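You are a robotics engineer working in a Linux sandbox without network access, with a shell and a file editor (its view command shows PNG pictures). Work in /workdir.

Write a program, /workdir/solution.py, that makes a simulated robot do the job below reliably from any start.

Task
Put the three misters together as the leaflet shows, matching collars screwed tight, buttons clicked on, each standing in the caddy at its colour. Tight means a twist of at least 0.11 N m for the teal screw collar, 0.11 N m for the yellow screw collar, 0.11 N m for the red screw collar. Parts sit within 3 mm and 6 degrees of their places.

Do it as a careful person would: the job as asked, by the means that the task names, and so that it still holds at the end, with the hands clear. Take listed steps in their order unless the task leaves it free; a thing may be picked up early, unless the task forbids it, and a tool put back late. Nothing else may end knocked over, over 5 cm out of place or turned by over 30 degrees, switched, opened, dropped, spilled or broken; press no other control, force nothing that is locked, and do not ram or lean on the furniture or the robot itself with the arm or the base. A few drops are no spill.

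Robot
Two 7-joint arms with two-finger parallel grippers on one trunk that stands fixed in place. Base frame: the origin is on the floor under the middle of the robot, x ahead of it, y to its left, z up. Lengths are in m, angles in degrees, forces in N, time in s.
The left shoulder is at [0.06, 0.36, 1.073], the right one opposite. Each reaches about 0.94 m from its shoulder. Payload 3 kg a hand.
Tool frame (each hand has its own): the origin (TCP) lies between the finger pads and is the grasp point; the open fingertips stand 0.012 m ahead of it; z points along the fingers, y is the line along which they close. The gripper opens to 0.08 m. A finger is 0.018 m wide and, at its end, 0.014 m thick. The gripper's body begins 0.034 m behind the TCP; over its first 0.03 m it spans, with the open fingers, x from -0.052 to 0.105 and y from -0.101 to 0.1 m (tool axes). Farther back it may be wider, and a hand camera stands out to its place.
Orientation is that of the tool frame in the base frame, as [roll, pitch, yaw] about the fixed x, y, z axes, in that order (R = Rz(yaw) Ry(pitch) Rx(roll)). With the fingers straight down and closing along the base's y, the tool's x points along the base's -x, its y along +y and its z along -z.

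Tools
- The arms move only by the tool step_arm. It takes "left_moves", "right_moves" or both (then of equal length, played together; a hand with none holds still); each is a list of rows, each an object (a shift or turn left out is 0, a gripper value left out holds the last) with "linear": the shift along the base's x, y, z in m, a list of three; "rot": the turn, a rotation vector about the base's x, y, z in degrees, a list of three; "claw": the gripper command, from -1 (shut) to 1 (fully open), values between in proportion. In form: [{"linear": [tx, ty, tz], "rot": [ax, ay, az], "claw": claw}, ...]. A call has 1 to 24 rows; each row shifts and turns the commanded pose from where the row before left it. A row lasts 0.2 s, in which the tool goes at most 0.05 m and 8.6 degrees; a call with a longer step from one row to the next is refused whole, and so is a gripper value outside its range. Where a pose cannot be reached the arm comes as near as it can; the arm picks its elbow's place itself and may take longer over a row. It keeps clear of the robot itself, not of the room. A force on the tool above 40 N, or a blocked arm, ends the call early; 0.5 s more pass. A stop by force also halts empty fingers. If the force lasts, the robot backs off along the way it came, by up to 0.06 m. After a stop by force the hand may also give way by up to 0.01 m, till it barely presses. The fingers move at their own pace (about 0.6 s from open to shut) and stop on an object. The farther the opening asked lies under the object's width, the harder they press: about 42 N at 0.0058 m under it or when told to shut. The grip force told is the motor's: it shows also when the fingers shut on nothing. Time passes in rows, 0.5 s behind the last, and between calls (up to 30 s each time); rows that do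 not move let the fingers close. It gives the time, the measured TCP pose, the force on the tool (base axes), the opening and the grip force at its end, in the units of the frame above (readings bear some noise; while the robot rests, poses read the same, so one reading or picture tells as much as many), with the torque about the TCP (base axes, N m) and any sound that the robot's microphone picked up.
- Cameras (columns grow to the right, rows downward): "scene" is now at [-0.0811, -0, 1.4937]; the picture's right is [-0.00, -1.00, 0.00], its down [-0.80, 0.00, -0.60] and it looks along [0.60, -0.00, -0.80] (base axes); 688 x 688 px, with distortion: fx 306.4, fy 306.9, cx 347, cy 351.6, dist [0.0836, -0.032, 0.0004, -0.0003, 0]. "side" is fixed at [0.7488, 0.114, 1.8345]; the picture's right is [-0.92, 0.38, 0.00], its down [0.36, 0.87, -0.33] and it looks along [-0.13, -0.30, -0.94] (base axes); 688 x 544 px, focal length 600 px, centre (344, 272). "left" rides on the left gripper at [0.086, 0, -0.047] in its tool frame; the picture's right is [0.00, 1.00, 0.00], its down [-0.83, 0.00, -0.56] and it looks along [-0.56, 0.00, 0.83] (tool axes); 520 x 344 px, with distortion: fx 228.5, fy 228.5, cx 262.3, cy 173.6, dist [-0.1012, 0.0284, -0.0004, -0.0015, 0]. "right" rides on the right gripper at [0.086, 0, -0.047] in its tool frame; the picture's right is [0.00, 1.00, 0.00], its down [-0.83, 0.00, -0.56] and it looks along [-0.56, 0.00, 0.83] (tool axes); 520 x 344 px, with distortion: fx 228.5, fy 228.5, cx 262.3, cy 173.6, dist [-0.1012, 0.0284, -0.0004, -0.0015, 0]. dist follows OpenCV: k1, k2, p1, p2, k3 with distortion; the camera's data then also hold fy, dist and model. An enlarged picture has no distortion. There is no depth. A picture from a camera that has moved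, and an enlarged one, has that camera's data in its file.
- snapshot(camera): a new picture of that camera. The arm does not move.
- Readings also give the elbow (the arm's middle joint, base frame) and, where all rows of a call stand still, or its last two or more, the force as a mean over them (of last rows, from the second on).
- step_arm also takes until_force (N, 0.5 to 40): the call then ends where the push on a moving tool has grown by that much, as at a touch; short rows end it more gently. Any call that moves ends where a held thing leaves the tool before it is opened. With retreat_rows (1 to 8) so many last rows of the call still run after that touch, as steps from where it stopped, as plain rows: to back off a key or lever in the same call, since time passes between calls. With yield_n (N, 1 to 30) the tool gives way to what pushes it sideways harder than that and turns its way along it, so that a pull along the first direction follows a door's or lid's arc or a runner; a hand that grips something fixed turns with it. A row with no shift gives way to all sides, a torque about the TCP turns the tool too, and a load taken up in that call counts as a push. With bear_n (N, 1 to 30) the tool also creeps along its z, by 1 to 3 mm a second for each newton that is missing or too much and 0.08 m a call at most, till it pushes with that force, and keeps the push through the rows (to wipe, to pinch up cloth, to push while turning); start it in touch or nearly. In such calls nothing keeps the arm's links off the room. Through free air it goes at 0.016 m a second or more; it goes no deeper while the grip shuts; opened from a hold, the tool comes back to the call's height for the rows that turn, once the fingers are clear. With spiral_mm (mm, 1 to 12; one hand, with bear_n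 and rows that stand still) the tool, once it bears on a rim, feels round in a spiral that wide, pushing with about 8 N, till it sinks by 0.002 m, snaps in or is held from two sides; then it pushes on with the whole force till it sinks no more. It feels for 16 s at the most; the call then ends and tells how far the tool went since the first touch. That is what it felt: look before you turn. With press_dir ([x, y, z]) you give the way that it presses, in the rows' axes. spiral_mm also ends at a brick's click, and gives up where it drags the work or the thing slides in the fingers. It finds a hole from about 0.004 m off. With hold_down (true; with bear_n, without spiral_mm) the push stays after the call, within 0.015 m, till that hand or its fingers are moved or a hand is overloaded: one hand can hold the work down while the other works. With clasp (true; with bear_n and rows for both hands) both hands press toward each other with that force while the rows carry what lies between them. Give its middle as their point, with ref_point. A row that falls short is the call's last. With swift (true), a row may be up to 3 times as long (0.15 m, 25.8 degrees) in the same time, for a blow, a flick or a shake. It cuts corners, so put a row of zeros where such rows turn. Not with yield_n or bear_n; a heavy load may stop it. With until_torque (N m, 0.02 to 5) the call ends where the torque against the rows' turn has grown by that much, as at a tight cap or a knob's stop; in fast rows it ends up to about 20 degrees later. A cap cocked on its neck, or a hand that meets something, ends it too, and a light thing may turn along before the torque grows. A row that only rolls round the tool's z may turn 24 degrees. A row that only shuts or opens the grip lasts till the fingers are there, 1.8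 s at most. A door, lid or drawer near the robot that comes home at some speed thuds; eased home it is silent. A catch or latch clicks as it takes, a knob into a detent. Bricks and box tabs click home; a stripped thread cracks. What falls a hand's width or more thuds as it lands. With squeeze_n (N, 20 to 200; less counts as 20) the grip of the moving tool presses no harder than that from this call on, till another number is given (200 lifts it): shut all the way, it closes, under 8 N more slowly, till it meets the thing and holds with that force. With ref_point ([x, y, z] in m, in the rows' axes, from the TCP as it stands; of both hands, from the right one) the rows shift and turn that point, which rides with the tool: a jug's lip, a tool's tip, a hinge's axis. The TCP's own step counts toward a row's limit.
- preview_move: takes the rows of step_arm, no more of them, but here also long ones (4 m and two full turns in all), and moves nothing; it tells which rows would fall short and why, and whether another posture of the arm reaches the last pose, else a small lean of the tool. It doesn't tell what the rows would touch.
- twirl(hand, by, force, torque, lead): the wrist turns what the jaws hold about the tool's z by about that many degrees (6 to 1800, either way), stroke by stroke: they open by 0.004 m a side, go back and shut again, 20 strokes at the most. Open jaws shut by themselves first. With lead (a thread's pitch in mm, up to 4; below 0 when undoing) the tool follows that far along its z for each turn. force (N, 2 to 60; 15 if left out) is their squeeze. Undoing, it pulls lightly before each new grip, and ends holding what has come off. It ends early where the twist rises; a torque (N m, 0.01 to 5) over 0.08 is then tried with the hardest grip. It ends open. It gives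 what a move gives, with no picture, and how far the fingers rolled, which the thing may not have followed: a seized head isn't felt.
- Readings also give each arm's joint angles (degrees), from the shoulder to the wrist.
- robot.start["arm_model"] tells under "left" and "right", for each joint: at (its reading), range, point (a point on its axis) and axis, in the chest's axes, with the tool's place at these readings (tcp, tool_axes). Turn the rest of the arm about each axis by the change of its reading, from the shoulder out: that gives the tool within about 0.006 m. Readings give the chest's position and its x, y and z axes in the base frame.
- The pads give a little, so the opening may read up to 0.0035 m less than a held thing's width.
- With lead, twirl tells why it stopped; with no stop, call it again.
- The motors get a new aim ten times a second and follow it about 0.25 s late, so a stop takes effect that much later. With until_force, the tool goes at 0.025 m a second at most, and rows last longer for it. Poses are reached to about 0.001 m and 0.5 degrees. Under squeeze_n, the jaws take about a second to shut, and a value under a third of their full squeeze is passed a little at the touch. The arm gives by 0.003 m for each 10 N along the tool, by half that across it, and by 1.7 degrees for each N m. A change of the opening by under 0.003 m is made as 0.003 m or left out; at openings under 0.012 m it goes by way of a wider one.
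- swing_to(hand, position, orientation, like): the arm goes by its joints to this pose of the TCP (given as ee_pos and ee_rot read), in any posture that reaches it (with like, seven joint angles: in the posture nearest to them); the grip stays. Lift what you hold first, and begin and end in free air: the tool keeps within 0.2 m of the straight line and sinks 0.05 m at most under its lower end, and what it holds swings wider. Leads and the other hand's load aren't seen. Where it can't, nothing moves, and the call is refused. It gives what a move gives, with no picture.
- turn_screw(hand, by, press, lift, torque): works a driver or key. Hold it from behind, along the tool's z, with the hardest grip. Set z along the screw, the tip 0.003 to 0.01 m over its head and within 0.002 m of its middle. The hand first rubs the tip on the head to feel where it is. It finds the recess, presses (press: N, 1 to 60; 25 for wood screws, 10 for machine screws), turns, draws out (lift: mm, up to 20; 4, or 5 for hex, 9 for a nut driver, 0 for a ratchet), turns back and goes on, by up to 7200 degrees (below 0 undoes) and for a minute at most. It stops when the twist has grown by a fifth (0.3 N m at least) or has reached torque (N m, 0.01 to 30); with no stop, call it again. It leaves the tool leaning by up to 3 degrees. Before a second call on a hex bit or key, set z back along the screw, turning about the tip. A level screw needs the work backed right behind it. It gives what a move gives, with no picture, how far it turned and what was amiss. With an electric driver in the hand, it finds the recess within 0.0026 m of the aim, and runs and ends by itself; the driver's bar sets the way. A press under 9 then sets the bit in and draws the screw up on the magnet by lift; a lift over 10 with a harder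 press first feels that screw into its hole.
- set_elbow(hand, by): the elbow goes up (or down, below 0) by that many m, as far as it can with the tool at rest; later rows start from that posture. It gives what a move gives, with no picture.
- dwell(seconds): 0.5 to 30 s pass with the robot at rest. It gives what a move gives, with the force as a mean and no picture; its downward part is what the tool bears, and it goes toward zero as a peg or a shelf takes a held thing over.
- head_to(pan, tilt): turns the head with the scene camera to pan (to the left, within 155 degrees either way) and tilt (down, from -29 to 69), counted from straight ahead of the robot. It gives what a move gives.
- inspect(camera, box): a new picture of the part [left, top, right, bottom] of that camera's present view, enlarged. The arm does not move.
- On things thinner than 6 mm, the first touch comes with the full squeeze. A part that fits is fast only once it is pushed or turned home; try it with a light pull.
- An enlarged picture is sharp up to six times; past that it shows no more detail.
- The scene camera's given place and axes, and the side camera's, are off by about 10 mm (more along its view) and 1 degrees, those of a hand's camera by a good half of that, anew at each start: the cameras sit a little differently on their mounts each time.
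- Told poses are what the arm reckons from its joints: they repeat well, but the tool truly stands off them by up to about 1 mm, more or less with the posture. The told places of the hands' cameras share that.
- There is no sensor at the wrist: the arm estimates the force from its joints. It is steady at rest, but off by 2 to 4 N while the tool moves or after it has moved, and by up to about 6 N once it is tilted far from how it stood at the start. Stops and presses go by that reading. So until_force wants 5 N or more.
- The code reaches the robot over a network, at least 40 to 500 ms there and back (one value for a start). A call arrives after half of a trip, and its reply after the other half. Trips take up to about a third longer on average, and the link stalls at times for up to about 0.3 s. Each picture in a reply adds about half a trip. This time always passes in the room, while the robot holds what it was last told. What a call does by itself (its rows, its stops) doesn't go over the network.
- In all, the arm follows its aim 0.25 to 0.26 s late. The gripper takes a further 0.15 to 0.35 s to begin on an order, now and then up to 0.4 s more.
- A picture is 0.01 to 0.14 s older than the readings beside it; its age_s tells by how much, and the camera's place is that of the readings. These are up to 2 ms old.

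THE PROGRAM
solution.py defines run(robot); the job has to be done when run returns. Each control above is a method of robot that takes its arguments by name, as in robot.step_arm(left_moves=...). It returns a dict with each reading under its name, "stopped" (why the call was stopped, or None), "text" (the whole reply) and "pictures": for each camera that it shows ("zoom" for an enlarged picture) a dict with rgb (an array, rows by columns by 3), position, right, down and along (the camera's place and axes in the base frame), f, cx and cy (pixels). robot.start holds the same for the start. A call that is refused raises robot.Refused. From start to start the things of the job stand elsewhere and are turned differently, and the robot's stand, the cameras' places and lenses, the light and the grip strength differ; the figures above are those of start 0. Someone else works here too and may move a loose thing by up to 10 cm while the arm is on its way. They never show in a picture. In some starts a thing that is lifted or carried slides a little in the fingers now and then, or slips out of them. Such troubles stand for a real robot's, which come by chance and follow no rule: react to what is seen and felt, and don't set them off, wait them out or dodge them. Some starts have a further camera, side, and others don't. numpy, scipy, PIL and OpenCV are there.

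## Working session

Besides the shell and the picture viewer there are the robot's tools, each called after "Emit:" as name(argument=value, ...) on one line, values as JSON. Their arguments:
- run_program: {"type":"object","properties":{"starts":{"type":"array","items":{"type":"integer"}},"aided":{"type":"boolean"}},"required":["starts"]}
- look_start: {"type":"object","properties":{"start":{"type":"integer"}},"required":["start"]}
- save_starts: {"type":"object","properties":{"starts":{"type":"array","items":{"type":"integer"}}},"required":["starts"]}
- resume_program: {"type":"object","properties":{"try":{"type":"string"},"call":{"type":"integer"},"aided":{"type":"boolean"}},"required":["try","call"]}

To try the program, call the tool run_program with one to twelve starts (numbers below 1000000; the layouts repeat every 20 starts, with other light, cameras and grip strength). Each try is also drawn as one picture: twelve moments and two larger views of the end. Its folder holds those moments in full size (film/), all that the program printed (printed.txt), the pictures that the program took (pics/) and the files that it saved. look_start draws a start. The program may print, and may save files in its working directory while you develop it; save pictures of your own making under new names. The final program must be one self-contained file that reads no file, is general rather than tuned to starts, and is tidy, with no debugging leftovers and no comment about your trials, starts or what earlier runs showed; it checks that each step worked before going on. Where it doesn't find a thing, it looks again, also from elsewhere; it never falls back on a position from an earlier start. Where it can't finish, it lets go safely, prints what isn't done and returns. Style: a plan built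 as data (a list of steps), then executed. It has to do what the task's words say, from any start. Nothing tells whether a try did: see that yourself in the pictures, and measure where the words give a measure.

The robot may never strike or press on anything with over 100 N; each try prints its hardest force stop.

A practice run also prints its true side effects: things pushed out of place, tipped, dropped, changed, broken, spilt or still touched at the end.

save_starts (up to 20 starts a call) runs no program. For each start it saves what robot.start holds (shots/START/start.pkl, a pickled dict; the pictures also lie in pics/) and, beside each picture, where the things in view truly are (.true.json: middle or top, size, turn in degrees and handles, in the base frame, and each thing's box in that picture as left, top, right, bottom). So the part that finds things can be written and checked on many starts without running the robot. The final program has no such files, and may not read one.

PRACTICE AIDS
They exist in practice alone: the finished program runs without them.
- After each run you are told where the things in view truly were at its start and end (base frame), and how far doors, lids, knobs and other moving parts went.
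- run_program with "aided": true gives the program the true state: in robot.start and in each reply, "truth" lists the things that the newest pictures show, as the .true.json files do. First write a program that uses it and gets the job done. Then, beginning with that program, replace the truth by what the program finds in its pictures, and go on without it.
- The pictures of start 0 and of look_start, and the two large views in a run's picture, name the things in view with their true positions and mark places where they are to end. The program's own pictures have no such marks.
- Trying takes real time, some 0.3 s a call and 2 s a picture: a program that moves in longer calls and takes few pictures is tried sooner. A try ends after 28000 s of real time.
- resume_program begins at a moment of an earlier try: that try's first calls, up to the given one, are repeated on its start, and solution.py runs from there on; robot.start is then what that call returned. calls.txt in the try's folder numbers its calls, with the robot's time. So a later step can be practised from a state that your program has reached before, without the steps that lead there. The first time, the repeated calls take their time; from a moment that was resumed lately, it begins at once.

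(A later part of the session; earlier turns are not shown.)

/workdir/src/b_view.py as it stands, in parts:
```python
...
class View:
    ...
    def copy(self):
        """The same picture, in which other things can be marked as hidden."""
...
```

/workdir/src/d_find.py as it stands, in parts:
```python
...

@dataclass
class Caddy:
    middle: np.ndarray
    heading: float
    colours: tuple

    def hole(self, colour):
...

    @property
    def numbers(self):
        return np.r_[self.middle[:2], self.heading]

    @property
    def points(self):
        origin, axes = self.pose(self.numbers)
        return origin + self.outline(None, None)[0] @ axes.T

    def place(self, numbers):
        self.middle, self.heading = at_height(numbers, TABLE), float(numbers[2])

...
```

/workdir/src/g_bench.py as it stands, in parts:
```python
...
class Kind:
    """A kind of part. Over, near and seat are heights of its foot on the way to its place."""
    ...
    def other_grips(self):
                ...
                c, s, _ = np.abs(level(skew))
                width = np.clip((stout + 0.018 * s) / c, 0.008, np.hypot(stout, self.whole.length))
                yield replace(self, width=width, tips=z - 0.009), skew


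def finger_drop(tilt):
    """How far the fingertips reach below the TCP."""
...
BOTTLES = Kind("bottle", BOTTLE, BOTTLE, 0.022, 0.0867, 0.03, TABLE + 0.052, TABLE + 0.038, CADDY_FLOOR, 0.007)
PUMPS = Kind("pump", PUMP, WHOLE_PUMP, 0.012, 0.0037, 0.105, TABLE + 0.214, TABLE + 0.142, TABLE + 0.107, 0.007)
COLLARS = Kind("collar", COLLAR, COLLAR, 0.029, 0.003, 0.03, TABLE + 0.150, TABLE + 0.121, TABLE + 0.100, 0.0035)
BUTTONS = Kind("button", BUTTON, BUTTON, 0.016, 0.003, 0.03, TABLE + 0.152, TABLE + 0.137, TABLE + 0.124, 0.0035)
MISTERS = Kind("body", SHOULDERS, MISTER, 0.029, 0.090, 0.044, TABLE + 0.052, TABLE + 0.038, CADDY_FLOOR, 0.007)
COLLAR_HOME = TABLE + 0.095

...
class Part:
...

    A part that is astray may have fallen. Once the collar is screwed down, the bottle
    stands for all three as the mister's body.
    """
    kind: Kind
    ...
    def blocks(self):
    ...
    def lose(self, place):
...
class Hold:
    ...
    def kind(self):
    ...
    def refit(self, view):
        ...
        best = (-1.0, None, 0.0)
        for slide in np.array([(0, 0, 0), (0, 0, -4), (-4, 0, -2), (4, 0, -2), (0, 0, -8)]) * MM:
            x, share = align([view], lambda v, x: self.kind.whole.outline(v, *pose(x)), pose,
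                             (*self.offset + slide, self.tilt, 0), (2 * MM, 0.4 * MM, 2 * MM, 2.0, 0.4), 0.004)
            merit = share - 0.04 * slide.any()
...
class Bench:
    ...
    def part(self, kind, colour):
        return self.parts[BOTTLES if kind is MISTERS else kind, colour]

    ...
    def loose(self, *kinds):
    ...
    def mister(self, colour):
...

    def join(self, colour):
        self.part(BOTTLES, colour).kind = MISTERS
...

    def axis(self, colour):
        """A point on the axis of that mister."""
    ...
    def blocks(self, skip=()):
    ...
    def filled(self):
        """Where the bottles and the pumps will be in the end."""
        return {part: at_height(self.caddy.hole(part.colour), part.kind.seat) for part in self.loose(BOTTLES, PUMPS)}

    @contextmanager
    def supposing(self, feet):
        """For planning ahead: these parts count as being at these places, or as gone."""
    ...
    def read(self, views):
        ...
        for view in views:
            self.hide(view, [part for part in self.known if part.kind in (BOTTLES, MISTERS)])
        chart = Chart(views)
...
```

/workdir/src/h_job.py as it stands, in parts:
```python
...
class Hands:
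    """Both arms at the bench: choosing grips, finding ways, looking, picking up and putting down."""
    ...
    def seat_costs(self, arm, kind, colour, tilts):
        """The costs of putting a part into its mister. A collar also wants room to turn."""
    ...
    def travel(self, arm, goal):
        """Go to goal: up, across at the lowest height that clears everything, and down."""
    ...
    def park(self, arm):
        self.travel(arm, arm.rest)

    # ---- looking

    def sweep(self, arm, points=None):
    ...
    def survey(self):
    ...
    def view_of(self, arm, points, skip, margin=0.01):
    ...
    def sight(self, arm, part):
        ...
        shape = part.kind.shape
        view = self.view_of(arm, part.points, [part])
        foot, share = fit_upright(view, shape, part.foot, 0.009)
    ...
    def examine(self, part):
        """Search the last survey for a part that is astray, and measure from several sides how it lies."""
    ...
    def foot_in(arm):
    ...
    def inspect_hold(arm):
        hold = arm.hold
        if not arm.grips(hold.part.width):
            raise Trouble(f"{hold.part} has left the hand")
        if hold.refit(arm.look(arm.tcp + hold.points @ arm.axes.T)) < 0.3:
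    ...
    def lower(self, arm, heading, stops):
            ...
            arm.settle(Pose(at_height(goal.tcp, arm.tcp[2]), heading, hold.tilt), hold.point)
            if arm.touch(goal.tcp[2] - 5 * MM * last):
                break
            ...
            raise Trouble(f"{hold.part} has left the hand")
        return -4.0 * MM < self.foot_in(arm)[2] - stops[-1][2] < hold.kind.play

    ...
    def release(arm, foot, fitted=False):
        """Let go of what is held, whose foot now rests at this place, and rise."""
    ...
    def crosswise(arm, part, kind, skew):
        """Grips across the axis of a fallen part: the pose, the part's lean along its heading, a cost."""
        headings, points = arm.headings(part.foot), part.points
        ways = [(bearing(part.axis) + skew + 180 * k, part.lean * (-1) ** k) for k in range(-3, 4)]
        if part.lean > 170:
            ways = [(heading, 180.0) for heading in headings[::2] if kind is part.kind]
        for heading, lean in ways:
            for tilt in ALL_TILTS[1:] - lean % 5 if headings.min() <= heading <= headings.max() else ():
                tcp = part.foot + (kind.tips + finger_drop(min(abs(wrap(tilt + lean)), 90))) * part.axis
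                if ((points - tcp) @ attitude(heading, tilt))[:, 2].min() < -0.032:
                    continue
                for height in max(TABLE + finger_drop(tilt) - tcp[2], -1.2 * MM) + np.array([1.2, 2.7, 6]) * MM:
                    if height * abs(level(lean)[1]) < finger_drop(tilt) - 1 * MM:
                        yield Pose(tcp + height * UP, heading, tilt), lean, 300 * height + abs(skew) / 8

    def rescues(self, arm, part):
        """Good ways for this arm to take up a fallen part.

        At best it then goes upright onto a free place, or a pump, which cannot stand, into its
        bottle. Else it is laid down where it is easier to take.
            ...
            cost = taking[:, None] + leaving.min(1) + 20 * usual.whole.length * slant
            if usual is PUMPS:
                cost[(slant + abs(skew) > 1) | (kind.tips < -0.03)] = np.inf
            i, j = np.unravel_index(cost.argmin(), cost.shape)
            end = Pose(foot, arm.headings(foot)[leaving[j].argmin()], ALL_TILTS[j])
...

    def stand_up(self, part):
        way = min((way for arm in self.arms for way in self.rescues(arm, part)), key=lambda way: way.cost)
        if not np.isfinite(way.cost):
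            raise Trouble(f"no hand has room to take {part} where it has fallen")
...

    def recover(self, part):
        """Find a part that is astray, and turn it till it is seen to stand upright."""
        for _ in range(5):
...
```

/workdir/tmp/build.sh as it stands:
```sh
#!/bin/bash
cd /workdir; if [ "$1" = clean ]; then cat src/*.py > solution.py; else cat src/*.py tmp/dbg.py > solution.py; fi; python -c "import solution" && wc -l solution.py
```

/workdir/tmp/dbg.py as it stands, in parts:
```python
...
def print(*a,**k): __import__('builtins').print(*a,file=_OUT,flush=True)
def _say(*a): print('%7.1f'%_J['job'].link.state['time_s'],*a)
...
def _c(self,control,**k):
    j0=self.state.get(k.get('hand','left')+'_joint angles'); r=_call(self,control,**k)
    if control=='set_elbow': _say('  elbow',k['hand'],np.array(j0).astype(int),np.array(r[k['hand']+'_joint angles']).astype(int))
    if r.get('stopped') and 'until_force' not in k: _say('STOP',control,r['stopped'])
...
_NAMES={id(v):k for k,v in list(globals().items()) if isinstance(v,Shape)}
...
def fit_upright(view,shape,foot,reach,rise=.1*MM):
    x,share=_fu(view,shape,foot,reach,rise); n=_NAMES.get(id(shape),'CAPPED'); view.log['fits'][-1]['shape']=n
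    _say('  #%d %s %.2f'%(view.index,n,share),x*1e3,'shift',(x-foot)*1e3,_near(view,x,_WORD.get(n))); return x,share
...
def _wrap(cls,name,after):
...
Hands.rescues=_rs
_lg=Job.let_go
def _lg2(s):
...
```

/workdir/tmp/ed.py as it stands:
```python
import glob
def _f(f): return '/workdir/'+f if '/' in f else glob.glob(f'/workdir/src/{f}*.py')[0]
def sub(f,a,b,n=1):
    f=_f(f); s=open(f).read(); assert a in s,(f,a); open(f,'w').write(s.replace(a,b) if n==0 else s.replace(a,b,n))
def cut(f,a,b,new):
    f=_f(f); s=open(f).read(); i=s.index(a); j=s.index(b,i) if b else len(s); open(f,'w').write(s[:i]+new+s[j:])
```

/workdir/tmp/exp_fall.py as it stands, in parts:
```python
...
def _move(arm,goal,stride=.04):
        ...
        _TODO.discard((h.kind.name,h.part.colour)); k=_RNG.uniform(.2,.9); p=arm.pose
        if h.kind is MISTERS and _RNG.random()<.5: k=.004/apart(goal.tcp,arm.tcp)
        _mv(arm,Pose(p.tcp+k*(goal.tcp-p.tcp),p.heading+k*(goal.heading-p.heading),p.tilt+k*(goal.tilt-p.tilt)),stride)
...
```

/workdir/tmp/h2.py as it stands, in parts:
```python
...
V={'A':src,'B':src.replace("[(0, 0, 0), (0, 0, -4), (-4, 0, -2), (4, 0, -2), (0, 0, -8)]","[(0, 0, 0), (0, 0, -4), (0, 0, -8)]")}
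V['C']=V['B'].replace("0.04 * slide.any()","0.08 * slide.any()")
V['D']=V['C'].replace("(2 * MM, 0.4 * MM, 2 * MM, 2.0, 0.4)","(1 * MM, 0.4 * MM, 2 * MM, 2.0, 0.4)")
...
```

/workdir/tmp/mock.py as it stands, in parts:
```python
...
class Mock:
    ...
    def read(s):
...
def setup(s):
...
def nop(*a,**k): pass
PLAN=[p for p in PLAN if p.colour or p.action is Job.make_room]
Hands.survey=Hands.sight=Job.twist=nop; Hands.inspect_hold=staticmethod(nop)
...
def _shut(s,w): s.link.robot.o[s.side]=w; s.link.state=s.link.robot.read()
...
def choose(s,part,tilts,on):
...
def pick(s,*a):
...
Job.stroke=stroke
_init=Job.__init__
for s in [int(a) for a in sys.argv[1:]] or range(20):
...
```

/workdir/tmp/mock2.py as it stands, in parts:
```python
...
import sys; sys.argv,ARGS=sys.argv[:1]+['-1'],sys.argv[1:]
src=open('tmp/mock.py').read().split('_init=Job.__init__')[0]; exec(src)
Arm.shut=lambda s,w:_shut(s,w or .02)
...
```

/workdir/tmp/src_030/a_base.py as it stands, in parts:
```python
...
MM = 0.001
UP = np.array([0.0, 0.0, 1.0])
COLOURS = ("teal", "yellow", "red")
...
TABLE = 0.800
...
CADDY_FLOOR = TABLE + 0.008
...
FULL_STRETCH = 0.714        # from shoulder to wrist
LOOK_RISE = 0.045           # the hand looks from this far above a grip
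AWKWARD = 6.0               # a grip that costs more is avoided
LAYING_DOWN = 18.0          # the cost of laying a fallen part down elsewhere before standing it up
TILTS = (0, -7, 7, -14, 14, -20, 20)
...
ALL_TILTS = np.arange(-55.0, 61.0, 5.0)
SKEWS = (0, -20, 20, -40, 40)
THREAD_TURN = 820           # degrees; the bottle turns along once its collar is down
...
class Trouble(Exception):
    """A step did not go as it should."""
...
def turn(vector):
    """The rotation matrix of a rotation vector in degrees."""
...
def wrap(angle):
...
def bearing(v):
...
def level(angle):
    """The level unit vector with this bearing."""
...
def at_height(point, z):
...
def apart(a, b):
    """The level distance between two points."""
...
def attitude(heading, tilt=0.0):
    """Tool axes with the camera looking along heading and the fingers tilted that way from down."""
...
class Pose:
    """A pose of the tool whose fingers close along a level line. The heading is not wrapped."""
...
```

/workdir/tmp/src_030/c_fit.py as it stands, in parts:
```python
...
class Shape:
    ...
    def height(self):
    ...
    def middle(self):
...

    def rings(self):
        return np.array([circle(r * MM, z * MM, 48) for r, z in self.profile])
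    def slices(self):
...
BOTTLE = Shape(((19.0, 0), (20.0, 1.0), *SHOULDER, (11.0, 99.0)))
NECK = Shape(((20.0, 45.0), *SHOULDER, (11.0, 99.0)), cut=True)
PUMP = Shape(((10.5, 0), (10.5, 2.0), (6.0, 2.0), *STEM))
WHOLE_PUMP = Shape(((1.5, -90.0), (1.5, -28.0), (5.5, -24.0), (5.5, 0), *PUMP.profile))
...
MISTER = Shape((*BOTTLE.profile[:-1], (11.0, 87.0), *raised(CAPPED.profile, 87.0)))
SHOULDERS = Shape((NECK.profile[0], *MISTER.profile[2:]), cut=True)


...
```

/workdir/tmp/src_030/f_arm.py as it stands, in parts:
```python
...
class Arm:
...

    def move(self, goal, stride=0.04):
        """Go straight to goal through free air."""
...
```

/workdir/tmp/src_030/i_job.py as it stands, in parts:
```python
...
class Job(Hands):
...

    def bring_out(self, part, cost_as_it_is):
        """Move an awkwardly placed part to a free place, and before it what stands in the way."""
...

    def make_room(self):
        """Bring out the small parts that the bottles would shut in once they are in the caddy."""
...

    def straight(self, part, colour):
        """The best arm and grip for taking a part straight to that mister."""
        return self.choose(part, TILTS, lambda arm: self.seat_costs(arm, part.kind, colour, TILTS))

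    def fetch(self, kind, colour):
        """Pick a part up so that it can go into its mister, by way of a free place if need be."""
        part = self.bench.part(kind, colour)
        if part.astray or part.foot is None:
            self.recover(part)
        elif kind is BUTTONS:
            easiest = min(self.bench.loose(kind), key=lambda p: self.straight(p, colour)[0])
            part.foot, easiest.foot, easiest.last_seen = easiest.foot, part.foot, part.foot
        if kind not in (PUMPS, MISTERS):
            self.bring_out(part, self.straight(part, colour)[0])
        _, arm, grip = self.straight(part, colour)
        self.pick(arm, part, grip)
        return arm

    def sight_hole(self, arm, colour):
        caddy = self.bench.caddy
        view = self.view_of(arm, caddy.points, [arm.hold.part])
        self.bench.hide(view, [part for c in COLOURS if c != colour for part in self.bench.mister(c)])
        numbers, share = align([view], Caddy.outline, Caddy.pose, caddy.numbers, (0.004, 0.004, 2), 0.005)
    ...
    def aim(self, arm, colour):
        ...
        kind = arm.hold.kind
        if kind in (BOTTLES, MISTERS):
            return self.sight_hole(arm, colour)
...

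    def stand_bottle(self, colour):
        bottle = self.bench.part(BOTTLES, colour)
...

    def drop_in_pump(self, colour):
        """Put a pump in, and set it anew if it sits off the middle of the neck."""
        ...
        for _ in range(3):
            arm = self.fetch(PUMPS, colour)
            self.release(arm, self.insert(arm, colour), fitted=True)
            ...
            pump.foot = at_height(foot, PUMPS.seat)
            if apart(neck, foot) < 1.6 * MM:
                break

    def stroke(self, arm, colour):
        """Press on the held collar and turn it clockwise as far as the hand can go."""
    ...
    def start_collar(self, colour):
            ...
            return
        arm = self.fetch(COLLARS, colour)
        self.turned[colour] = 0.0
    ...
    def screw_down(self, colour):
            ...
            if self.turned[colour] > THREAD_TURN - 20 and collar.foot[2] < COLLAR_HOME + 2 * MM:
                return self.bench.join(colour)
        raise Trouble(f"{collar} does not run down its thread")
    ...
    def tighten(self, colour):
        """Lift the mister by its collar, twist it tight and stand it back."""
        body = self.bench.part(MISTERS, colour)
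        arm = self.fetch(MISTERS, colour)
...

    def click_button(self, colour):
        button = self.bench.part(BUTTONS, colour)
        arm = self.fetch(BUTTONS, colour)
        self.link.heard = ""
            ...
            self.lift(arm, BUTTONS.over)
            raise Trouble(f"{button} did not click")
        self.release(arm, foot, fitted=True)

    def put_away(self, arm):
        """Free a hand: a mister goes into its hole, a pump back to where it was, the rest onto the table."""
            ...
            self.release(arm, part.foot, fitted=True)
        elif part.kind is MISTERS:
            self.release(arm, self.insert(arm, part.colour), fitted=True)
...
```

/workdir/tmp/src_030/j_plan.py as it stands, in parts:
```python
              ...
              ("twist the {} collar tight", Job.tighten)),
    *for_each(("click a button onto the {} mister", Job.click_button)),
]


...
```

```bash
cd /workdir && cat > tmp/p3.py <<'E'
from ed import *
# shapes
sub('c_fit','''    def rings(self):''','''    @property
    def shoulders(self):
        """A bottle, with what it bears, as it shows over the caddy."""
        return Shape(((self.radius / MM, 45.0), *self.profile[2:]), cut=True)

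    def topped(self, height, top):
        """This shape with another standing on it at that height."""
        return Shape((*(pair for pair in self.profile if pair[1] * MM < height + 1e-6), *raised(top.profile, height / MM)))

    def rings(self):''')
sub('c_fit','''NECK = Shape(((20.0, 45.0), *SHOULDER, (11.0, 99.0)), cut=True)\n''','''NECK = BOTTLE.shoulders\n''')
sub('c_fit','''SHOULDERS = Shape((NECK.profile[0], *MISTER.profile[2:]), cut=True)\n''','')
# kinds
cut('g_bench','MISTERS = Kind(','COLLAR_HOME','''
# The body of a mister is its bottle with all that has been put onto it so far.
BARE, PUMPED, SCREWED, FINISHED = BODIES = [
    replace(BOTTLES, name="body", shape=whole.shoulders, whole=whole, width=width, tips=tips, rise=0.044)
    for whole, width, tips in ((BOTTLE, BOTTLES.width, BOTTLES.tips),
                               (BOTTLE.topped(0.099, PUMP), BOTTLES.width, BOTTLES.tips),
                               (MISTER, COLLARS.width, 0.090),
                               (MISTER.topped(0.115, BUTTON), COLLARS.width, 0.090))]
''')
sub('g_bench','''    A part that is astray may have fallen. Once the collar is screwed down, the bottle
    stands for all three as the mister's body.
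''','''    A part that is astray may have fallen.
''')
sub('g_bench','''    @property
    def points(self):
        axes = turn(self.lean * level(bearing(self.axis) + 90))
        shape = self.kind.whole if self.lean else self.kind.shape
        return self.foot + shape.rings().reshape(-1, 3) @ axes.T
''','''    @property
    def points(self):
        axes = turn(self.lean * level(bearing(self.axis) + 90))
        return self.foot + self.kind.whole.rings().reshape(-1, 3) @ axes.T
''')
sub('h_job','view = self.view_of(arm, part.points, [part])','view = self.view_of(arm, part.foot + shape.rings(), [part])')
sub('g_bench','return self.parts[BOTTLES if kind is MISTERS else kind, colour]','return self.parts[kind, colour]')
cut('g_bench','    def join(self, colour):','    def axis(','''    def join(self, colour, kind):
        """From now on, what is fitted to that mister counts as one body of this kind."""
        body = self.part(BOTTLES, colour)
        body.kind = kind
        for part in self.mister(colour):
            if part is not body:
                part.foot = None

    def displaced(self):
        """The bodies that have been taken out of the caddy."""
        return [part for part in self.parts.values() if part.kind in BODIES and not part.fitted]

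    def movable(self, also_fitted):
        """What could be moved out of the way."""
        bodies = [part for part in self.known if part.kind in BODIES and self.mister(part.colour) == [part]]
        return self.loose(BOTTLES, COLLARS, BUTTONS, *BODIES) + bodies * also_fitted

''')
sub('g_bench','for part in self.loose(BOTTLES, PUMPS)}','for part in self.loose(BOTTLES, PUMPS, *BODIES)}')
sub('g_bench','''        return {part: at_height(self.caddy.hole(part.colour), part.kind.seat) for part''','''        return {part: at_height(self.caddy.hole(part.colour), part.kind.seat)
                for part''')
sub('g_bench','if part.kind in (BOTTLES, MISTERS)])','if part.kind in (BOTTLES, *BODIES)])')
sub('g_bench','[(0, 0, 0), (0, 0, -4), (-4, 0, -2), (4, 0, -2), (0, 0, -8)]) * MM:','[(0, 0, 0), (0, 0, -4), (0, 0, -8)]) * MM:')
sub('g_bench','(2 * MM, 0.4 * MM, 2 * MM, 2.0, 0.4), 0.004)','(1.4 * MM, 0.4 * MM, 2 * MM, 2.0, 0.4), 0.004)')
sub('g_bench','0.04 * slide.any()','0.12 * slide.any()')
sub('g_bench','''                yield replace(self, width=width, tips=z - 0.009), skew
''','''                if width < 0.06:
                    yield replace(self, width=width, tips=z - 0.009), skew
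''')
sub('g_bench','np.clip((stout + 0.018 * s) / c, 0.008,','np.clip((stout + 0.018 * s) / (c + 1e-9), 0.008,')
sub('a_base','SKEWS = (0, -20, 20, -40, 40)','SKEWS = (0, -20, 20, -40, 40, -65, 65, 90)')
# arms
sub('f_arm','''    def move(self, goal, stride=0.04):''','''    def straighten(self):
        """At rest, undo a twist of the arm that raising the elbow has not cured."""
        if abs(self.reading("joint angles")[2]) > 30:
            self.link.call("swing_to", hand=self.side, position=self.rest.tcp.tolist(),
                           orientation=[180, 0, 180], like=REST_POSTURE)

    def move(self, goal, stride=0.04):''')
sub('a_base','''LOOK_RISE = 0.045''','''REST_POSTURE = [0, -43, 0, 135, 0, 87, 0]
LOOK_RISE = 0.045''')
sub('h_job','''        self.travel(arm, arm.rest)
''','''        self.travel(arm, arm.rest)
        with suppress(Trouble):
            arm.straighten()
''')
sub('h_job','''        hold = arm.hold
        for foot in stops:''','''        hold = arm.hold
        deepest = max(hold.kind.play, 4 * MM)
        for foot in stops:''')
sub('h_job','goal.tcp[2] - 5 * MM * last','goal.tcp[2] - (deepest + 1 * MM) * last')
sub('h_job','return -4.0 * MM < self.foot_in','return -deepest < self.foot_in')
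# rescue
sub('h_job','''            if usual is PUMPS:
                cost[(slant + abs(skew) > 1) | (kind.tips < -0.03)] = np.inf
''','''            if usual is PUMPS:
                cost[(slant + abs(skew) > 1) | (kind.tips < -0.03) | (not bench.mister(part.colour))] = np.inf
''')
sub('h_job','''    def stand_up(self, part):
        way = min((way for arm in self.arms for way in self.rescues(arm, part)), key=lambda way: way.cost)
''','''    def best_rescue(self, part):
        return min((way for arm in self.arms for way in self.rescues(arm, part)), key=lambda way: way.cost)

    def stand_up(self, part):
        way = self.best_rescue(part)
''')
cut('h_job','''
    def recover(self, part):''','''

@dataclass
class Rescue''','')
cut('i_job','    def bring_out(self','    def make_room','''    def clear_way(self, part, cost, enough):
        """Move aside the few things that keep the cost() of taking a part from being low enough.

        Misters are lifted out of the caddy only if there is no other way. True if anything was moved.
        """
        def without(things):
            with self.bench.supposing(dict.fromkeys(things)):
                return cost()

        if cost() < enough:
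            return False
        things = [thing for thing in self.bench.movable(also_fitted=np.isinf(enough))
                  if thing is not part and apart(thing.foot, part.foot) < 0.2]
        least = without(things)
        if least >= enough:
            return False
        for thing in sorted(things, key=lambda thing: -apart(thing.foot, part.foot) - thing.fitted):
            fewer = [other for other in things if other is not thing]
            if without(fewer) < min(enough, least + 2 * AWKWARD):
                things = fewer
        self.bench.kept_clear.append(Block(part.foot, TABLE, 0.12))
        for thing in sorted(things, key=lambda thing: -thing.kind.whole.height):
            self.move_aside(thing)
        return True

    def put_back(self, busy=None):
        """Stand the misters that were in the way back in the caddy."""
        for body in self.bench.displaced():
            if body.astray and body is not busy:
                self.recover(body)
        for body in self.bench.displaced():
            if body is not busy:
                self.stand_in_hole(self.take(body))

    def recover(self, part):
        """Find a part that is astray, and turn it till it is seen to stand upright."""
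        for _ in range(7):
            self.examine(part)
            if part.lean < 5:
                part.foot, part.axis, part.astray = at_height(part.foot, max(part.foot[2], TABLE)), UP, False
                part.fitted = part.kind is COLLARS and apart(part.foot, self.bench.axis(part.colour)) < 6 * MM
                return
            if not self.clear_way(part, lambda: self.best_rescue(part).cost, np.inf):
                self.stand_up(part)
                if part.kind is PUMPS and self.bench.displaced():
                    self.examine_later(part)
            self.survey()
        raise Trouble(f"{part} does not stand up")

    def bring_out(self, part, cost_as_it_is):
        """Move an awkwardly placed part to a free place, and before it what stands in the way."""
        worthwhile = cost_as_it_is - AWKWARD
        if worthwhile > AWKWARD:
            self.clear_way(part, lambda: self.aside(part)[0], worthwhile)
            if self.aside(part)[0] < worthwhile:
                self.move_aside(part)

''')
sub('i_job','''            if not self.clear_way(part, lambda: self.best_rescue(part).cost, np.inf):
                self.stand_up(part)
                if part.kind is PUMPS and self.bench.displaced():
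                    self.examine_later(part)
            self.survey()
''','''            if not self.clear_way(part, lambda: self.best_rescue(part).cost, np.inf):
                self.stand_up(part)
                if part.kind is PUMPS:
                    self.put_back()
            self.survey()
''')
cut('i_job','    def straight(self','    def sight_hole','''    def straight(self, part, colour):
        """The best arm and grip for taking a part straight to that mister."""
        return self.choose(part, TILTS, lambda arm: self.seat_costs(arm, part.kind, colour, TILTS, part))

    def take(self, part):
        _, arm, grip = self.straight(part, part.colour)
        self.pick(arm, part, grip)
        return arm

    def fetch(self, part):
        """Pick a part up so that it can go into its mister, by way of a free place if need be."""
        if part.astray or part.foot is None:
            self.recover(part)
        elif part.kind is BUTTONS:
            easiest = min(self.bench.loose(BUTTONS), key=lambda other: self.straight(other, part.colour)[0])
            part.foot, easiest.foot, easiest.last_seen = easiest.foot, part.foot, part.foot
        if part.kind is not PUMPS and not part.fitted:
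            self.bring_out(part, self.straight(part, part.colour)[0])
        self.put_back(part)
        return self.take(part)

''')
sub('i_job','self.seat_costs(arm, part.kind, colour, TILTS, part))','self.seat_costs(arm, part.kind, colour, TILTS))')
sub('g_bench','return self.parts[kind, colour]','return self.parts[BOTTLES if kind in BODIES else kind, colour]')
sub('i_job','if kind in (BOTTLES, MISTERS):','if kind in (BOTTLES, *BODIES):')
cut('i_job','    def stand_bottle','    def drop_in_pump','''    def stand_in_hole(self, arm):
        body = arm.hold.part
        self.release(arm, self.insert(arm, body.colour), fitted=True)
        body.foot = at_height(self.confirm(arm, body, [(body.kind.whole.shoulders, CADDY_FLOOR)])[0], CADDY_FLOOR)

    def stand_bottle(self, colour):
        self.stand_in_hole(self.fetch(self.bench.part(BOTTLES, colour)))
        self.bench.join(colour, BARE)

''')
sub('i_job','arm = self.fetch(PUMPS, colour)','arm = self.fetch(pump)')
sub('i_job','''            if apart(neck, foot) < 1.6 * MM:
                break
''','''            if apart(neck, foot) < 1.6 * MM:
                break
        self.bench.join(colour, PUMPED)
''')
sub('i_job','arm = self.fetch(COLLARS, colour)','arm = self.fetch(collar)')
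sub('i_job','return self.bench.join(colour)','return self.bench.join(colour, SCREWED)')
cut('i_job','''        body = self.bench.part(MISTERS, colour)''','    def click_button','''        arm = self.fetch(self.bench.part(SCREWED, colour))
        self.twist_in_both_hands(arm)
        self.stand_in_hole(arm)

''')
sub('i_job','arm = self.fetch(BUTTONS, colour)','arm = self.fetch(button)')
sub('i_job','''            raise Trouble(f"{button} did not click")
        self.release(arm, foot, fitted=True)
''','''            raise Trouble(f"{button} did not click")
        self.release(arm, foot, fitted=True)
        self.bench.join(colour, FINISHED)
''')
sub('i_job','elif part.kind is MISTERS:','elif part.kind in BODIES:')
sub('j_plan','''    *for_each(("click a button onto the {} mister", Job.click_button)),
''','''    *for_each(("click a button onto the {} mister", Job.click_button)),
    Step("leave no mister outside the caddy", Job.put_back),
''')
# dev tools
sub('tmp/dbg.py',"_WORD={","_NAMES.update({id(k.whole):'MISTER' for k in BODIES[1:]}); _NAMES.update({id(k.shape):'SHOULDERS' for k in BODIES})\n_WORD={")
sub('tmp/dbg.py',"n=_NAMES.get(id(shape),'CAPPED');","n=_NAMES.get(id(shape),'SHOULDERS' if shape.cut else 'CAPPED');")
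sub('tmp/dbg.py',"_lg=Job.let_go","_wrap(Job,'clear_way',lambda s,r,part,*a:r and _say('  CLEARED for',part))\n_lg=Job.let_go")
sub('tmp/dbg.py',"    if control=='set_elbow':","    if control=='swing_to': _say('  SWING',k['hand'],np.array(j0).astype(int),np.array(r[k['hand']+'_joint angles']).astype(int))\n    if control=='set_elbow':")
sub('tmp/exp_fall.py','h.kind is MISTERS','h.kind in BODIES')
sub('tmp/mock.py',"PLAN=[p for p in PLAN if p.colour or p.action is Job.make_room]","PLAN=[p for p in PLAN if p.action is not Job.survey]")
E
python tmp/p3.py && grep -n "MISTERS\|SHOULDERS" src/*.py; tmp/build.sh; (python tmp/mock.py 0 1 2 3 4 5 6 7 8 9 > tmp/e3a.txt & python tmp/mock.py 10 11 12 13 14 15 16 17 18 19 > tmp/e3b.txt; wait); cat tmp/e3a.txt tmp/e3b.txt | grep -v "^All three"
```

```text
2342 solution.py
== 0 []
    | 32s cpu, 615s robot
== 1 []
   co:6.4r20 | 35s cpu, 654s robot
== 2 []
    | 26s cpu, 566s robot
== 3 []
bring out small parts that would be shut in: can't multiply sequence by non-int of type 'numpy.bool'
bring out small parts that would be shut in: can't multiply sequence by non-int of type 'numpy.bool'
bring out small parts that would be shut in: can't multiply sequence by non-int of type 'numpy.bool'
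bring out small parts that would be shut in: can't multiply sequence by non-int of type 'numpy.bool'
click a button onto the red mister: can't multiply sequence by non-int of type 'numpy.bool'
click a button onto the red mister: can't multiply sequence by non-int of type 'numpy.bool'
click a button onto the red mister: can't multiply sequence by non-int of type 'numpy.bool'
click a button onto the red mister: can't multiply sequence by non-int of type 'numpy.bool'
Not done: click a button onto the red mister
    | 63s cpu, 549s robot
== 4 []
   co!:11.5r-45 | 36s cpu, 649s robot
== 5 []
    | 36s cpu, 605s robot
== 6 []
   co:11.6r20 | 31s cpu, 600s robot
== 7 []
    | 31s cpu, 599s robot
== 8 []
   co!:9.9r-45 149r14 co:5.2r14 79r14 79r14 79r14 79r14 80r14 80r14 80r14 80r14 80r14 | 40s cpu, 746s robot
== 9 []
    | 28s cpu, 561s robot
== 10 []
    | 35s cpu, 591s robot
== 11 []
    | 32s cpu, 630s robot
== 12 []
    | 32s cpu, 581s robot
== 13 []
    | 31s cpu, 603s robot
== 14 []
   co!:8.2r-30 | 39s cpu, 650s robot
== 15 []
   co:11.2r20 | 30s cpu, 597s robot
== 16 []
   co!:11.7r25 | 37s cpu, 595s robot
== 17 []
    | 32s cpu, 594s robot
== 18 []
    | 32s cpu, 610s robot
== 19 []
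   co:5.9r20 co!:10.0r-40 | 40s cpu, 655s robot
```

```bash
cd /workdir && cat > tmp/p4.py <<'E'
from ed import *
sub('g_bench','+ bodies * also_fitted','+ (bodies if also_fitted else [])')
sub('i_job','''        for _ in range(7):
            self.examine(part)''','''        cleared = False
        for _ in range(7):
            self.examine(part)''')
sub('i_job','''            if not self.clear_way(part, lambda: self.best_rescue(part).cost, np.inf):
                self.stand_up(part)
                if part.kind is PUMPS:
                    self.put_back()
''','''            if part.kind is PUMPS and not cleared:
                self.put_back()
            cleared = self.clear_way(part, lambda: self.best_rescue(part).cost, np.inf)
            if not cleared:
                self.stand_up(part)
''')
E
python tmp/p4.py; cat > tmp/mock2.py <<'E'
# feasibility of rescues for random lying parts, with the kinematic mock
import sys; sys.argv,ARGS=sys.argv[:1]+['-1'],sys.argv[1:]
src=open('tmp/mock.py').read().split('_init=Job.__init__')[0]; exec(src)
Arm.shut=lambda s,w:_shut(s,w or .02)
KN={'bottle':BOTTLES,'pump':PUMPS,'collar':COLLARS,'button':BUTTONS,'body':SCREWED}
from collections import Counter
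N=Counter(); LANDED=[0,0]; _sf=Hands.set_free; out=[]
def sf(s,arm):
    part=arm.hold.part; sh=part.kind.whole; part.foot,part.axis=s.foot_in(arm),arm.axes@attitude(0,arm.hold.tilt).T@UP
    if part.lean<(35 if sh.length<.03 else 12): part.axis=UP; part.foot=at_height(part.foot,PUMPS.seat if part.kind is PUMPS else TABLE)
    else:
        mid=part.foot+part.axis*sh.middle[2]; part.axis=turn((84 if part.kind is PUMPS else 90)*level(bearing(part.axis)+90))@UP; part.foot=mid-part.axis*sh.middle[2]; part.foot[2]+=TABLE-part.points[:,2].min()
    LANDED[:]=part.foot,part.axis; _sf(s,arm)
Hands.set_free=sf
def ex(s,part): part.lose(part.last_seen); part.foot,part.axis=LANDED
Hands.examine=ex
_su=Hands.stand_up
def su(s,part):
    w=s.best_rescue(part); out.append('%.0f%s@%.0f t%.0f%s'%(w.cost,w.arm.side[0],(w.grip.tcp-part.foot)@part.axis*1e3,w.grip.tilt,'→%.0f'%w.end.tilt if w.end else ' lay'))
    s.best_rescue=lambda p:w
    try: _su(s,part)
    finally: del s.best_rescue
Hands.stand_up=su
_ma=Job.move_aside
def ma(s,p): out.append('move '+p.colour+' '+p.kind.name); _ma(s,p)
Job.move_aside=ma
for s in [int(a) for a in ARGS[1:]]:
    rng=np.random.default_rng(s)
    for name in ARGS[0].split(','):
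      for rep in range(2):
        cad,st,lf,feet,bare,cams,T=setup(s); t0=time.time()
        kind=KN[name]; m=Mock(); j=Job(m); b=j.bench; b.caddy,b.stand,b.leaflet,(b.bare,b.elbow_room)=cad,st,lf,bare
        lp=[t for n in T if 'loop' in n for t in T[n]][0]['centre']; b.pail=Block(at_height(lp,TABLE)+[.057,.066,0],TABLE+.13,.093)
        for k,p in b.parts.items(): p.foot=feet[k[0].name,k[1]]
        for a in j.arms: a.camera=cams[a.side]; m.p[a.side]=a.rest.tcp.copy()
        j.link.state=m.read(); col=COLOURS[rng.integers(3)]; order=['bottle','pump','collar','body','button']
        part=b.part(kind,col); origin=part.foot if name!='body' else np.array([.55,0,.8])
        for (k,c),p in b.parts.items():
            if (order.index(k.name),COLOURS.index(c))<(order.index(name),COLOURS.index(col)) and not (name=='body' and k is COLLARS and COLOURS.index(c)>COLOURS.index(col)):
                p.foot,p.fitted=at_height(cad.hole(c),k.seat),True; b.join(c,{BOTTLES:BARE,PUMPS:PUMPED,COLLARS:SCREWED,BUTTONS:FINISHED}[k])
        part.lose(origin); sh=kind.whole
        while 1:
            mid=at_height(origin+rng.uniform()*(cad.hole(col)-origin)+rng.normal(0,.035,3),0); lean=rng.choice({'pump':[84,84,116],'collar':[90,180,0],'button':[90,180,0]}.get(name,[90]))
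            part.axis=turn(lean*level(rng.uniform(0,360)))@UP; part.foot=mid-part.axis*sh.middle[2]; part.foot[2]+=TABLE-part.points[:,2].min()
            pts=np.vstack([part.foot+z*part.axis+r*np.array([[1,0,0],[-1,0,0],[0,1,0],[0,-1,0]]) for r,z in sh.slices()])
            if min(bl.gap(pts,0).min() for bl in b.blocks([part]))>0.0005: break
        out.clear(); LANDED[:]=part.foot,part.axis; rel=turn([0,0,-cad.heading])@(mid-cad.middle); rs=turn([0,0,-st[1]])@(mid-st[0]); br=bearing(part.axis)-cad.heading
        try: j.fetch(part); res='ok'+'!'*len([p for p in b.displaced() if p is not part])
        except Trouble as e: res=str(e)[:32]
        N[name,res[:2]]+=1; print(s,name,lean,'caddy',(rel[:2]*1e3).astype(int),'%d'%wrap(br),'stand',(rs[:2]*1e3).astype(int),' | '.join(out),res,'%.0fs'%(time.time()-t0),flush=True)
print(sorted(N.items()))
E
(timeout 560 python tmp/mock2.py button,collar,pump,body 0 1 2 3 4 > tmp/e3a.txt 2>&1 & timeout 560 python tmp/mock2.py button,collar,pump,body 5 6 7 8 9 > tmp/e3b.txt 2>&1; wait); cat tmp/e3a.txt tmp/e3b.txt
```

```text
0 button 180 caddy [  3 -57] 104 stand [ -52 -151] infr@-1 t-50 lay no hand has room to take the red 15s
0 button 180 caddy [-33  65] 67 stand [  75 -133] 24l@-2 t20 lay | 21l@14 t-10→30 | 21l@14 t-10→30 | 21l@14 t-10→30 | 21l@14 t-10→30 | 21l@14 t-10→30 | 21l@14 t-10→30 the yellow mister's button does  65s
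0 collar 180 caddy [175  73] -54 stand [  51 -341] 22r@1 t-5 lay | 18r@11 t20→-45 ok 28s
0 collar 180 caddy [12 90] -54 stand [  92 -182] 21l@2 t0 lay | 19l@12 t0 lay | 18l@12 t0 lay | 18l@12 t0 lay | 18l@12 t0 lay | 18l@12 t0 lay | 18l@12 t0 lay the teal mister's collar does no 69s
0 pump 116 caddy [-175 -100] 118 stand [-66  32] 26r@-82 t-29 lay | 25r@-32 t16 lay | 20r@14 t1 lay | 6l@18 t29→-55 ok 41s
0 pump 84 caddy [-113 -126] -160 stand [-101  -25] 11r@19 t-49→35 ok 8s
0 body 90 caddy [ -55 -115] 135 stand [-100  -83] 24r@8 t-0 lay | 22r@61 t5 lay | 4r@105 t-40→50 ok 22s
0 body 90 caddy [  42 -101] -153 stand [-101 -183] 6r@104 t-30→60 ok 8s
1 button 0 caddy [ 34 -69] 45 stand [ -65 -208]  ok 1s
1 button 180 caddy [ 25 -69] -50 stand [ -65 -199] 24r@-2 t15 lay | 19r@15 t-15→30 | 19r@15 t-15→30 | 19r@15 t-15→30 | 19r@15 t-15→30 | 19r@15 t-15→30 | 19r@15 t-15→30 the yellow mister's button does  87s
1 collar 180 caddy [-111   50] 175 stand [ 54 -62] infr@1 t-50 lay no hand has room to take the tea 26s
1 collar 90 caddy [115 -34] -121 stand [ -30 -289] 28r@13 t30→-45 ok 13s
1 pump 84 caddy [-122   37] 106 stand [ 41 -51] 29l@23 t-39 lay | 6r@18 t-24→60 ok 26s
1 pump 84 caddy [-116   52] 86 stand [ 55 -58] 6l@18 t29→-55 ok 12s
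1 body 90 caddy [   6 -138] 68 stand [-134 -180] 8r@66 t-30→60 ok 8s
1 body 90 caddy [ -28 -111] 137 stand [-108 -146] 21r@99 t5 lay | 6r@105 t-50→40 ok 16s
2 button 90 caddy [ -16 -157] -148 stand [-132 -154] 12r@18 t-50→30 ok 11s
2 button 90 caddy [ -82 -119] 3 stand [-97 -86] 19r@13 t30→-45 ok 10s
2 collar 180 caddy [131 -11] -164 stand [  20 -295] 23r@-0 t20 lay | 16r@14 t10→-45 | 18r@12 t-0 lay | 10r@17 t30→-45 ok 39s
2 collar 180 caddy [187 -68] 48 stand [ -34 -354] 21r@2 t0 lay | 19r@12 t-0 lay | 15r@17 t30→-35 ok 34s
2 pump 116 caddy [ 97 -60] 42 stand [ -30 -263] 26r@11 t-11 lay | 9r@-3 t-24→60 ok 18s
5 button 90 caddy [-90 -88] 44 stand [-84 -54] move teal body | move yellow body | 30r@13 t30→-35 ok 28s
5 button 180 caddy [ 31 -85] 96 stand [ -90 -176] 22r@0 t0 lay | 25r@8 t0 lay | 20r@12 t0 lay | 20r@12 t0 lay | 20r@12 t0 lay | 20r@12 t0 lay | 20r@12 t0 lay the yellow mister's button does  69s
5 collar 180 caddy [128  -1] 32 stand [ -15 -279] 28r@-0 t20 lay | 19r@12 t5 lay | 19r@12 t5 lay | 19r@12 t5 lay | 19r@12 t5 lay | 19r@12 t5 lay | 19r@12 t5 lay the teal mister's collar does no 76s
5 collar 90 caddy [ 168 -159] 121 stand [-176 -306] 14l@13 t30→-40 ok 9s
5 pump 84 caddy [-101   15] -96 stand [ 20 -51] 39l@-81 t-46 lay the left arm has no clear way to 11s
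5 pump 116 caddy [ -1 -61] 14 stand [ -64 -144] 39r@-82 t31 lay | 20r@13 t-6 lay | 14r@-3 t-24→60 ok 36s
5 body 90 caddy [-35 -74] -172 stand [ -74 -110] infr@99 t-5 lay no hand has room to take the yel 8s
5 body 90 caddy [ -33 -107] -32 stand [-107 -109] 4l@104 t-35→55 ok 8s
6 button 180 caddy [ 59 -97] -112 stand [ -35 -229] 22r@0 t0 lay | 21r@12 t-0 lay | 12r@18 t-50→30 ok 32s
6 button 0 caddy [ -91 -138] 38 stand [-108  -91]  ok 1s
6 collar 0 caddy [125 -67] 38 stand [   7 -287]  ok 1s
6 collar 90 caddy [ 174 -150] 63 stand [ -62 -352] 17r@14 t-45→30 ok 17s
6 pump 84 caddy [-101  -52] 111 stand [-26 -63] 30l@-56 t-46 lay | 24r@16 t16 lay | 6r@18 t-24→60 ok 39s
6 pump 84 caddy [ -75 -107] -156 stand [ -74 -100] 29r@17 t26 lay | 6r@18 t-24→60 ok 28s
6 body 90 caddy [50 57] 2 stand [ 113 -188] 23l@116 t5 lay | 5r@104 t-30→60 ok 20s
6 body 90 caddy [ 7 67] 170 stand [ 114 -144] move teal body | 21r@103 t-25→60 ok 28s
7 button 0 caddy [ 124 -100] 55 stand [-111 -252]  ok 1s
7 button 180 caddy [ -49 -109] -109 stand [-79 -80] 24r@-2 t15 lay | 18l@10 t10→-45 ok 30s
7 collar 0 caddy [135 -47] 55 stand [ -62 -275]  ok 1s
7 collar 0 caddy [ 370 -147] 55 stand [-215 -480]  ok 1s
7 pump 84 caddy [  4 -73] -168 stand [ -57 -142] 41r@-54 t9 lay | 9r@-3 t-24→60 ok 23s
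7 pump 84 caddy [ -50 -108] -118 stand [-78 -79] 26r@22 t-29 lay | 6r@18 t-29→55 ok 17s
7 body 90 caddy [-28  59] 6 stand [  80 -141] infr@105 t-55 lay no hand has room to take the tea 9s
7 body 90 caddy [-26 -68] 174 stand [ -45 -113] infr@99 t-5 lay no hand has room to take the yel 8s
8 button 90 caddy [168 -92] 39 stand [ -21 -336] 22r@12 t-5→-45 | 11r@18 t-50→30 ok 18s
8 button 0 caddy [ -9 -79] 37 stand [ -41 -159]  ok 1s
8 collar 90 caddy [167 -40] -33 stand [  29 -326] 17r@13 t30→-45 ok 12s
8 collar 0 caddy [  5 -70] 37 stand [ -30 -172]  ok 1s
8 pump 84 caddy [-231 -113] -21 stand [-115   52] 27l@22 t-44 lay | 6r@18 t-24→60 ok 15s
```

```bash
cd /workdir && cat > tmp/p5.py <<'E'
from ed import *
sub('a_base','LAYING_DOWN = 18.0 ','LAYING_DOWN = 30.0 ')
cut('h_job','''        headings, points = arm.headings(part.foot), part.points
        ways =''','    def rescues','''        headings, points = arm.headings(part.foot), part.points
        ways = [(bearing(part.axis) + skew + 180 * k, part.lean * (-1) ** k, ALL_TILTS[1:]) for k in range(-3, 4)]
        if abs(part.lean - 90) > 82:
            ways = [(heading, 180.0 * (part.lean > 90), ALL_TILTS[1::2]) for heading in headings if kind is part.kind]
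        shifts = np.array([0, -5, 5] if kind.whole.length < 0.03 else [0]) * MM
        for heading, lean, tilts in ways:
            for tilt in tilts - lean % 5 if headings.min() <= heading <= headings.max() else ():
                tcp = part.foot + (kind.tips + finger_drop(min(abs(wrap(tilt + lean)), 90))) * part.axis
                if ((points - tcp) @ attitude(heading, tilt))[:, 2].min() < -0.032:
                    continue
                heights = max(TABLE + finger_drop(tilt) - tcp[2], -1.2 * MM) + np.array([1.2, 2.7, 6]) * MM
                for height, shift in itertools.product(heights, shifts):
                    if height * abs(level(lean)[1]) < finger_drop(tilt) - 1 * MM:
                        yield (Pose(tcp + height * UP + shift * level(heading), heading, tilt), lean,
                               300 * height + 800 * abs(shift) + abs(skew) / 8)

''')
sub('h_job','''            if usual is PUMPS:
                cost[''','''            cost[slant + abs(skew) * (part.lean > 8) > 0.75 * usual.whole.tipping] = np.inf
            if usual is PUMPS:
                cost[''')
sub('h_job','''cost[slant + abs(skew) * (part.lean > 8) > 0.75 * usual.whole.tipping] = np.inf
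            if usual is PUMPS:
                cost[(slant + abs(skew) > 1) | (kind.tips < -0.03) | (not bench.mister(part.colour))] = np.inf
''','''cost[np.hypot(slant, skew) > 0.75 * usual.whole.tipping] = np.inf
            if usual is PUMPS and (kind.tips < -0.03 or not bench.mister(part.colour)):
                continue
''')
sub('c_fit','''    @property
    def shoulders(self):''','''    @property
    def tipping(self):
        """The lean, in degrees, from which it no longer falls back onto its foot."""
        return np.degrees(np.arctan2(self.profile[0][0] * MM, self.length / 2))

    @property
    def shoulders(self):''')
sub('i_job','''            if part.lean < 5:
                part.foot, part.axis, part.astray = at_height(part.foot, max(part.foot[2], TABLE)), UP, False
                part.fitted = part.kind is COLLARS and apart(part.foot, self.bench.axis(part.colour)) < 6 * MM
                return
''','''            if part.lean < 5:
                part.foot, part.axis = at_height(part.foot, max(part.foot[2], TABLE)), UP
                home = apart(part.foot, self.bench.axis(part.colour)) < 6 * MM
                if home or np.isfinite(min(self.straight(part, part.colour)[0], self.aside(part)[0])):
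                    part.astray, part.fitted = False, home and part.kind is COLLARS
                    return
''')
sub('i_job','''        _, arm, grip = self.straight(part, part.colour)
''','''        _, arm, grip = self.straight(part, part.colour)
        if arm is None and not part.fitted:
            part.lose(part.foot)
''')
E
python tmp/p5.py; (timeout 570 python tmp/mock2.py button,collar 0 1 2 3 4 5 > tmp/e3a.txt 2>&1 & timeout 570 python tmp/mock2.py button,collar 6 7 8 9 10 11 > tmp/e3b.txt 2>&1; wait); cat tmp/e3a.txt tmp/e3b.txt
```

```text
0 button 180 caddy [  3 -57] 104 stand [ -52 -151] 47r@-1 t20 lay | 19r@11 t20→-45 ok 100s
0 button 180 caddy [-33  65] 67 stand [  75 -133] 36l@-2 t20 lay | 33l@12 t0 lay | 32l@12 t-0 lay | 32l@12 t0 lay | 32l@12 t0 lay | 32l@12 t0 lay | 32l@12 t0 lay the yellow mister's button does  228s
0 collar 180 caddy [175  73] -54 stand [  51 -341] 34r@1 t-10 lay | 18r@11 t20→-45 ok 119s
6 button 180 caddy [ 59 -97] -112 stand [ -35 -229] 34r@0 t0 lay | 28l@14 t10→-50 ok 87s
6 button 0 caddy [ -91 -138] 38 stand [-108  -91]  ok 4s
6 collar 0 caddy [125 -67] 38 stand [   7 -287]  ok 4s
6 collar 90 caddy [ 174 -150] 63 stand [ -62 -352] 17r@14 t-45→30 ok 33s
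7 button 0 caddy [ 124 -100] 55 stand [-111 -252]  ok 5s
7 button 180 caddy [ -49 -109] -109 stand [-79 -80] 36r@-2 t20 lay | 23l@10 t10→-50 ok 88s
7 collar 0 caddy [135 -47] 55 stand [ -62 -275]  ok 5s
7 collar 0 caddy [ 370 -147] 55 stand [-215 -480]  ok 3s
8 button 90 caddy [168 -92] 39 stand [ -21 -336] 34r@12 t10 lay | 11r@18 t-50→30 ok 64s
8 button 0 caddy [ -9 -79] 37 stand [ -41 -159]  ok 5s
8 collar 90 caddy [167 -40] -33 stand [  29 -326] 17r@13 t30→-45 ok 30s
8 collar 0 caddy [  5 -70] 37 stand [ -30 -172]  ok 4s
9 button 0 caddy [-113  -62] -29 stand [ -50 -150]  ok 3s
9 button 0 caddy [-129   33] -29 stand [-45 -53] infr@18 t-50 lay no hand has room to take the red 48s
9 collar 0 caddy [  79 -151] -29 stand [ 118 -279]  ok 4s
9 collar 0 caddy [ -91 -249] -29 stand [ -68 -337]  ok 5s
10 button 0 caddy [-80  57] -124 stand [ -33 -270] move red button ok 12s
10 button 0 caddy [-32 104] -124 stand [ -74 -216]  ok 4s
```

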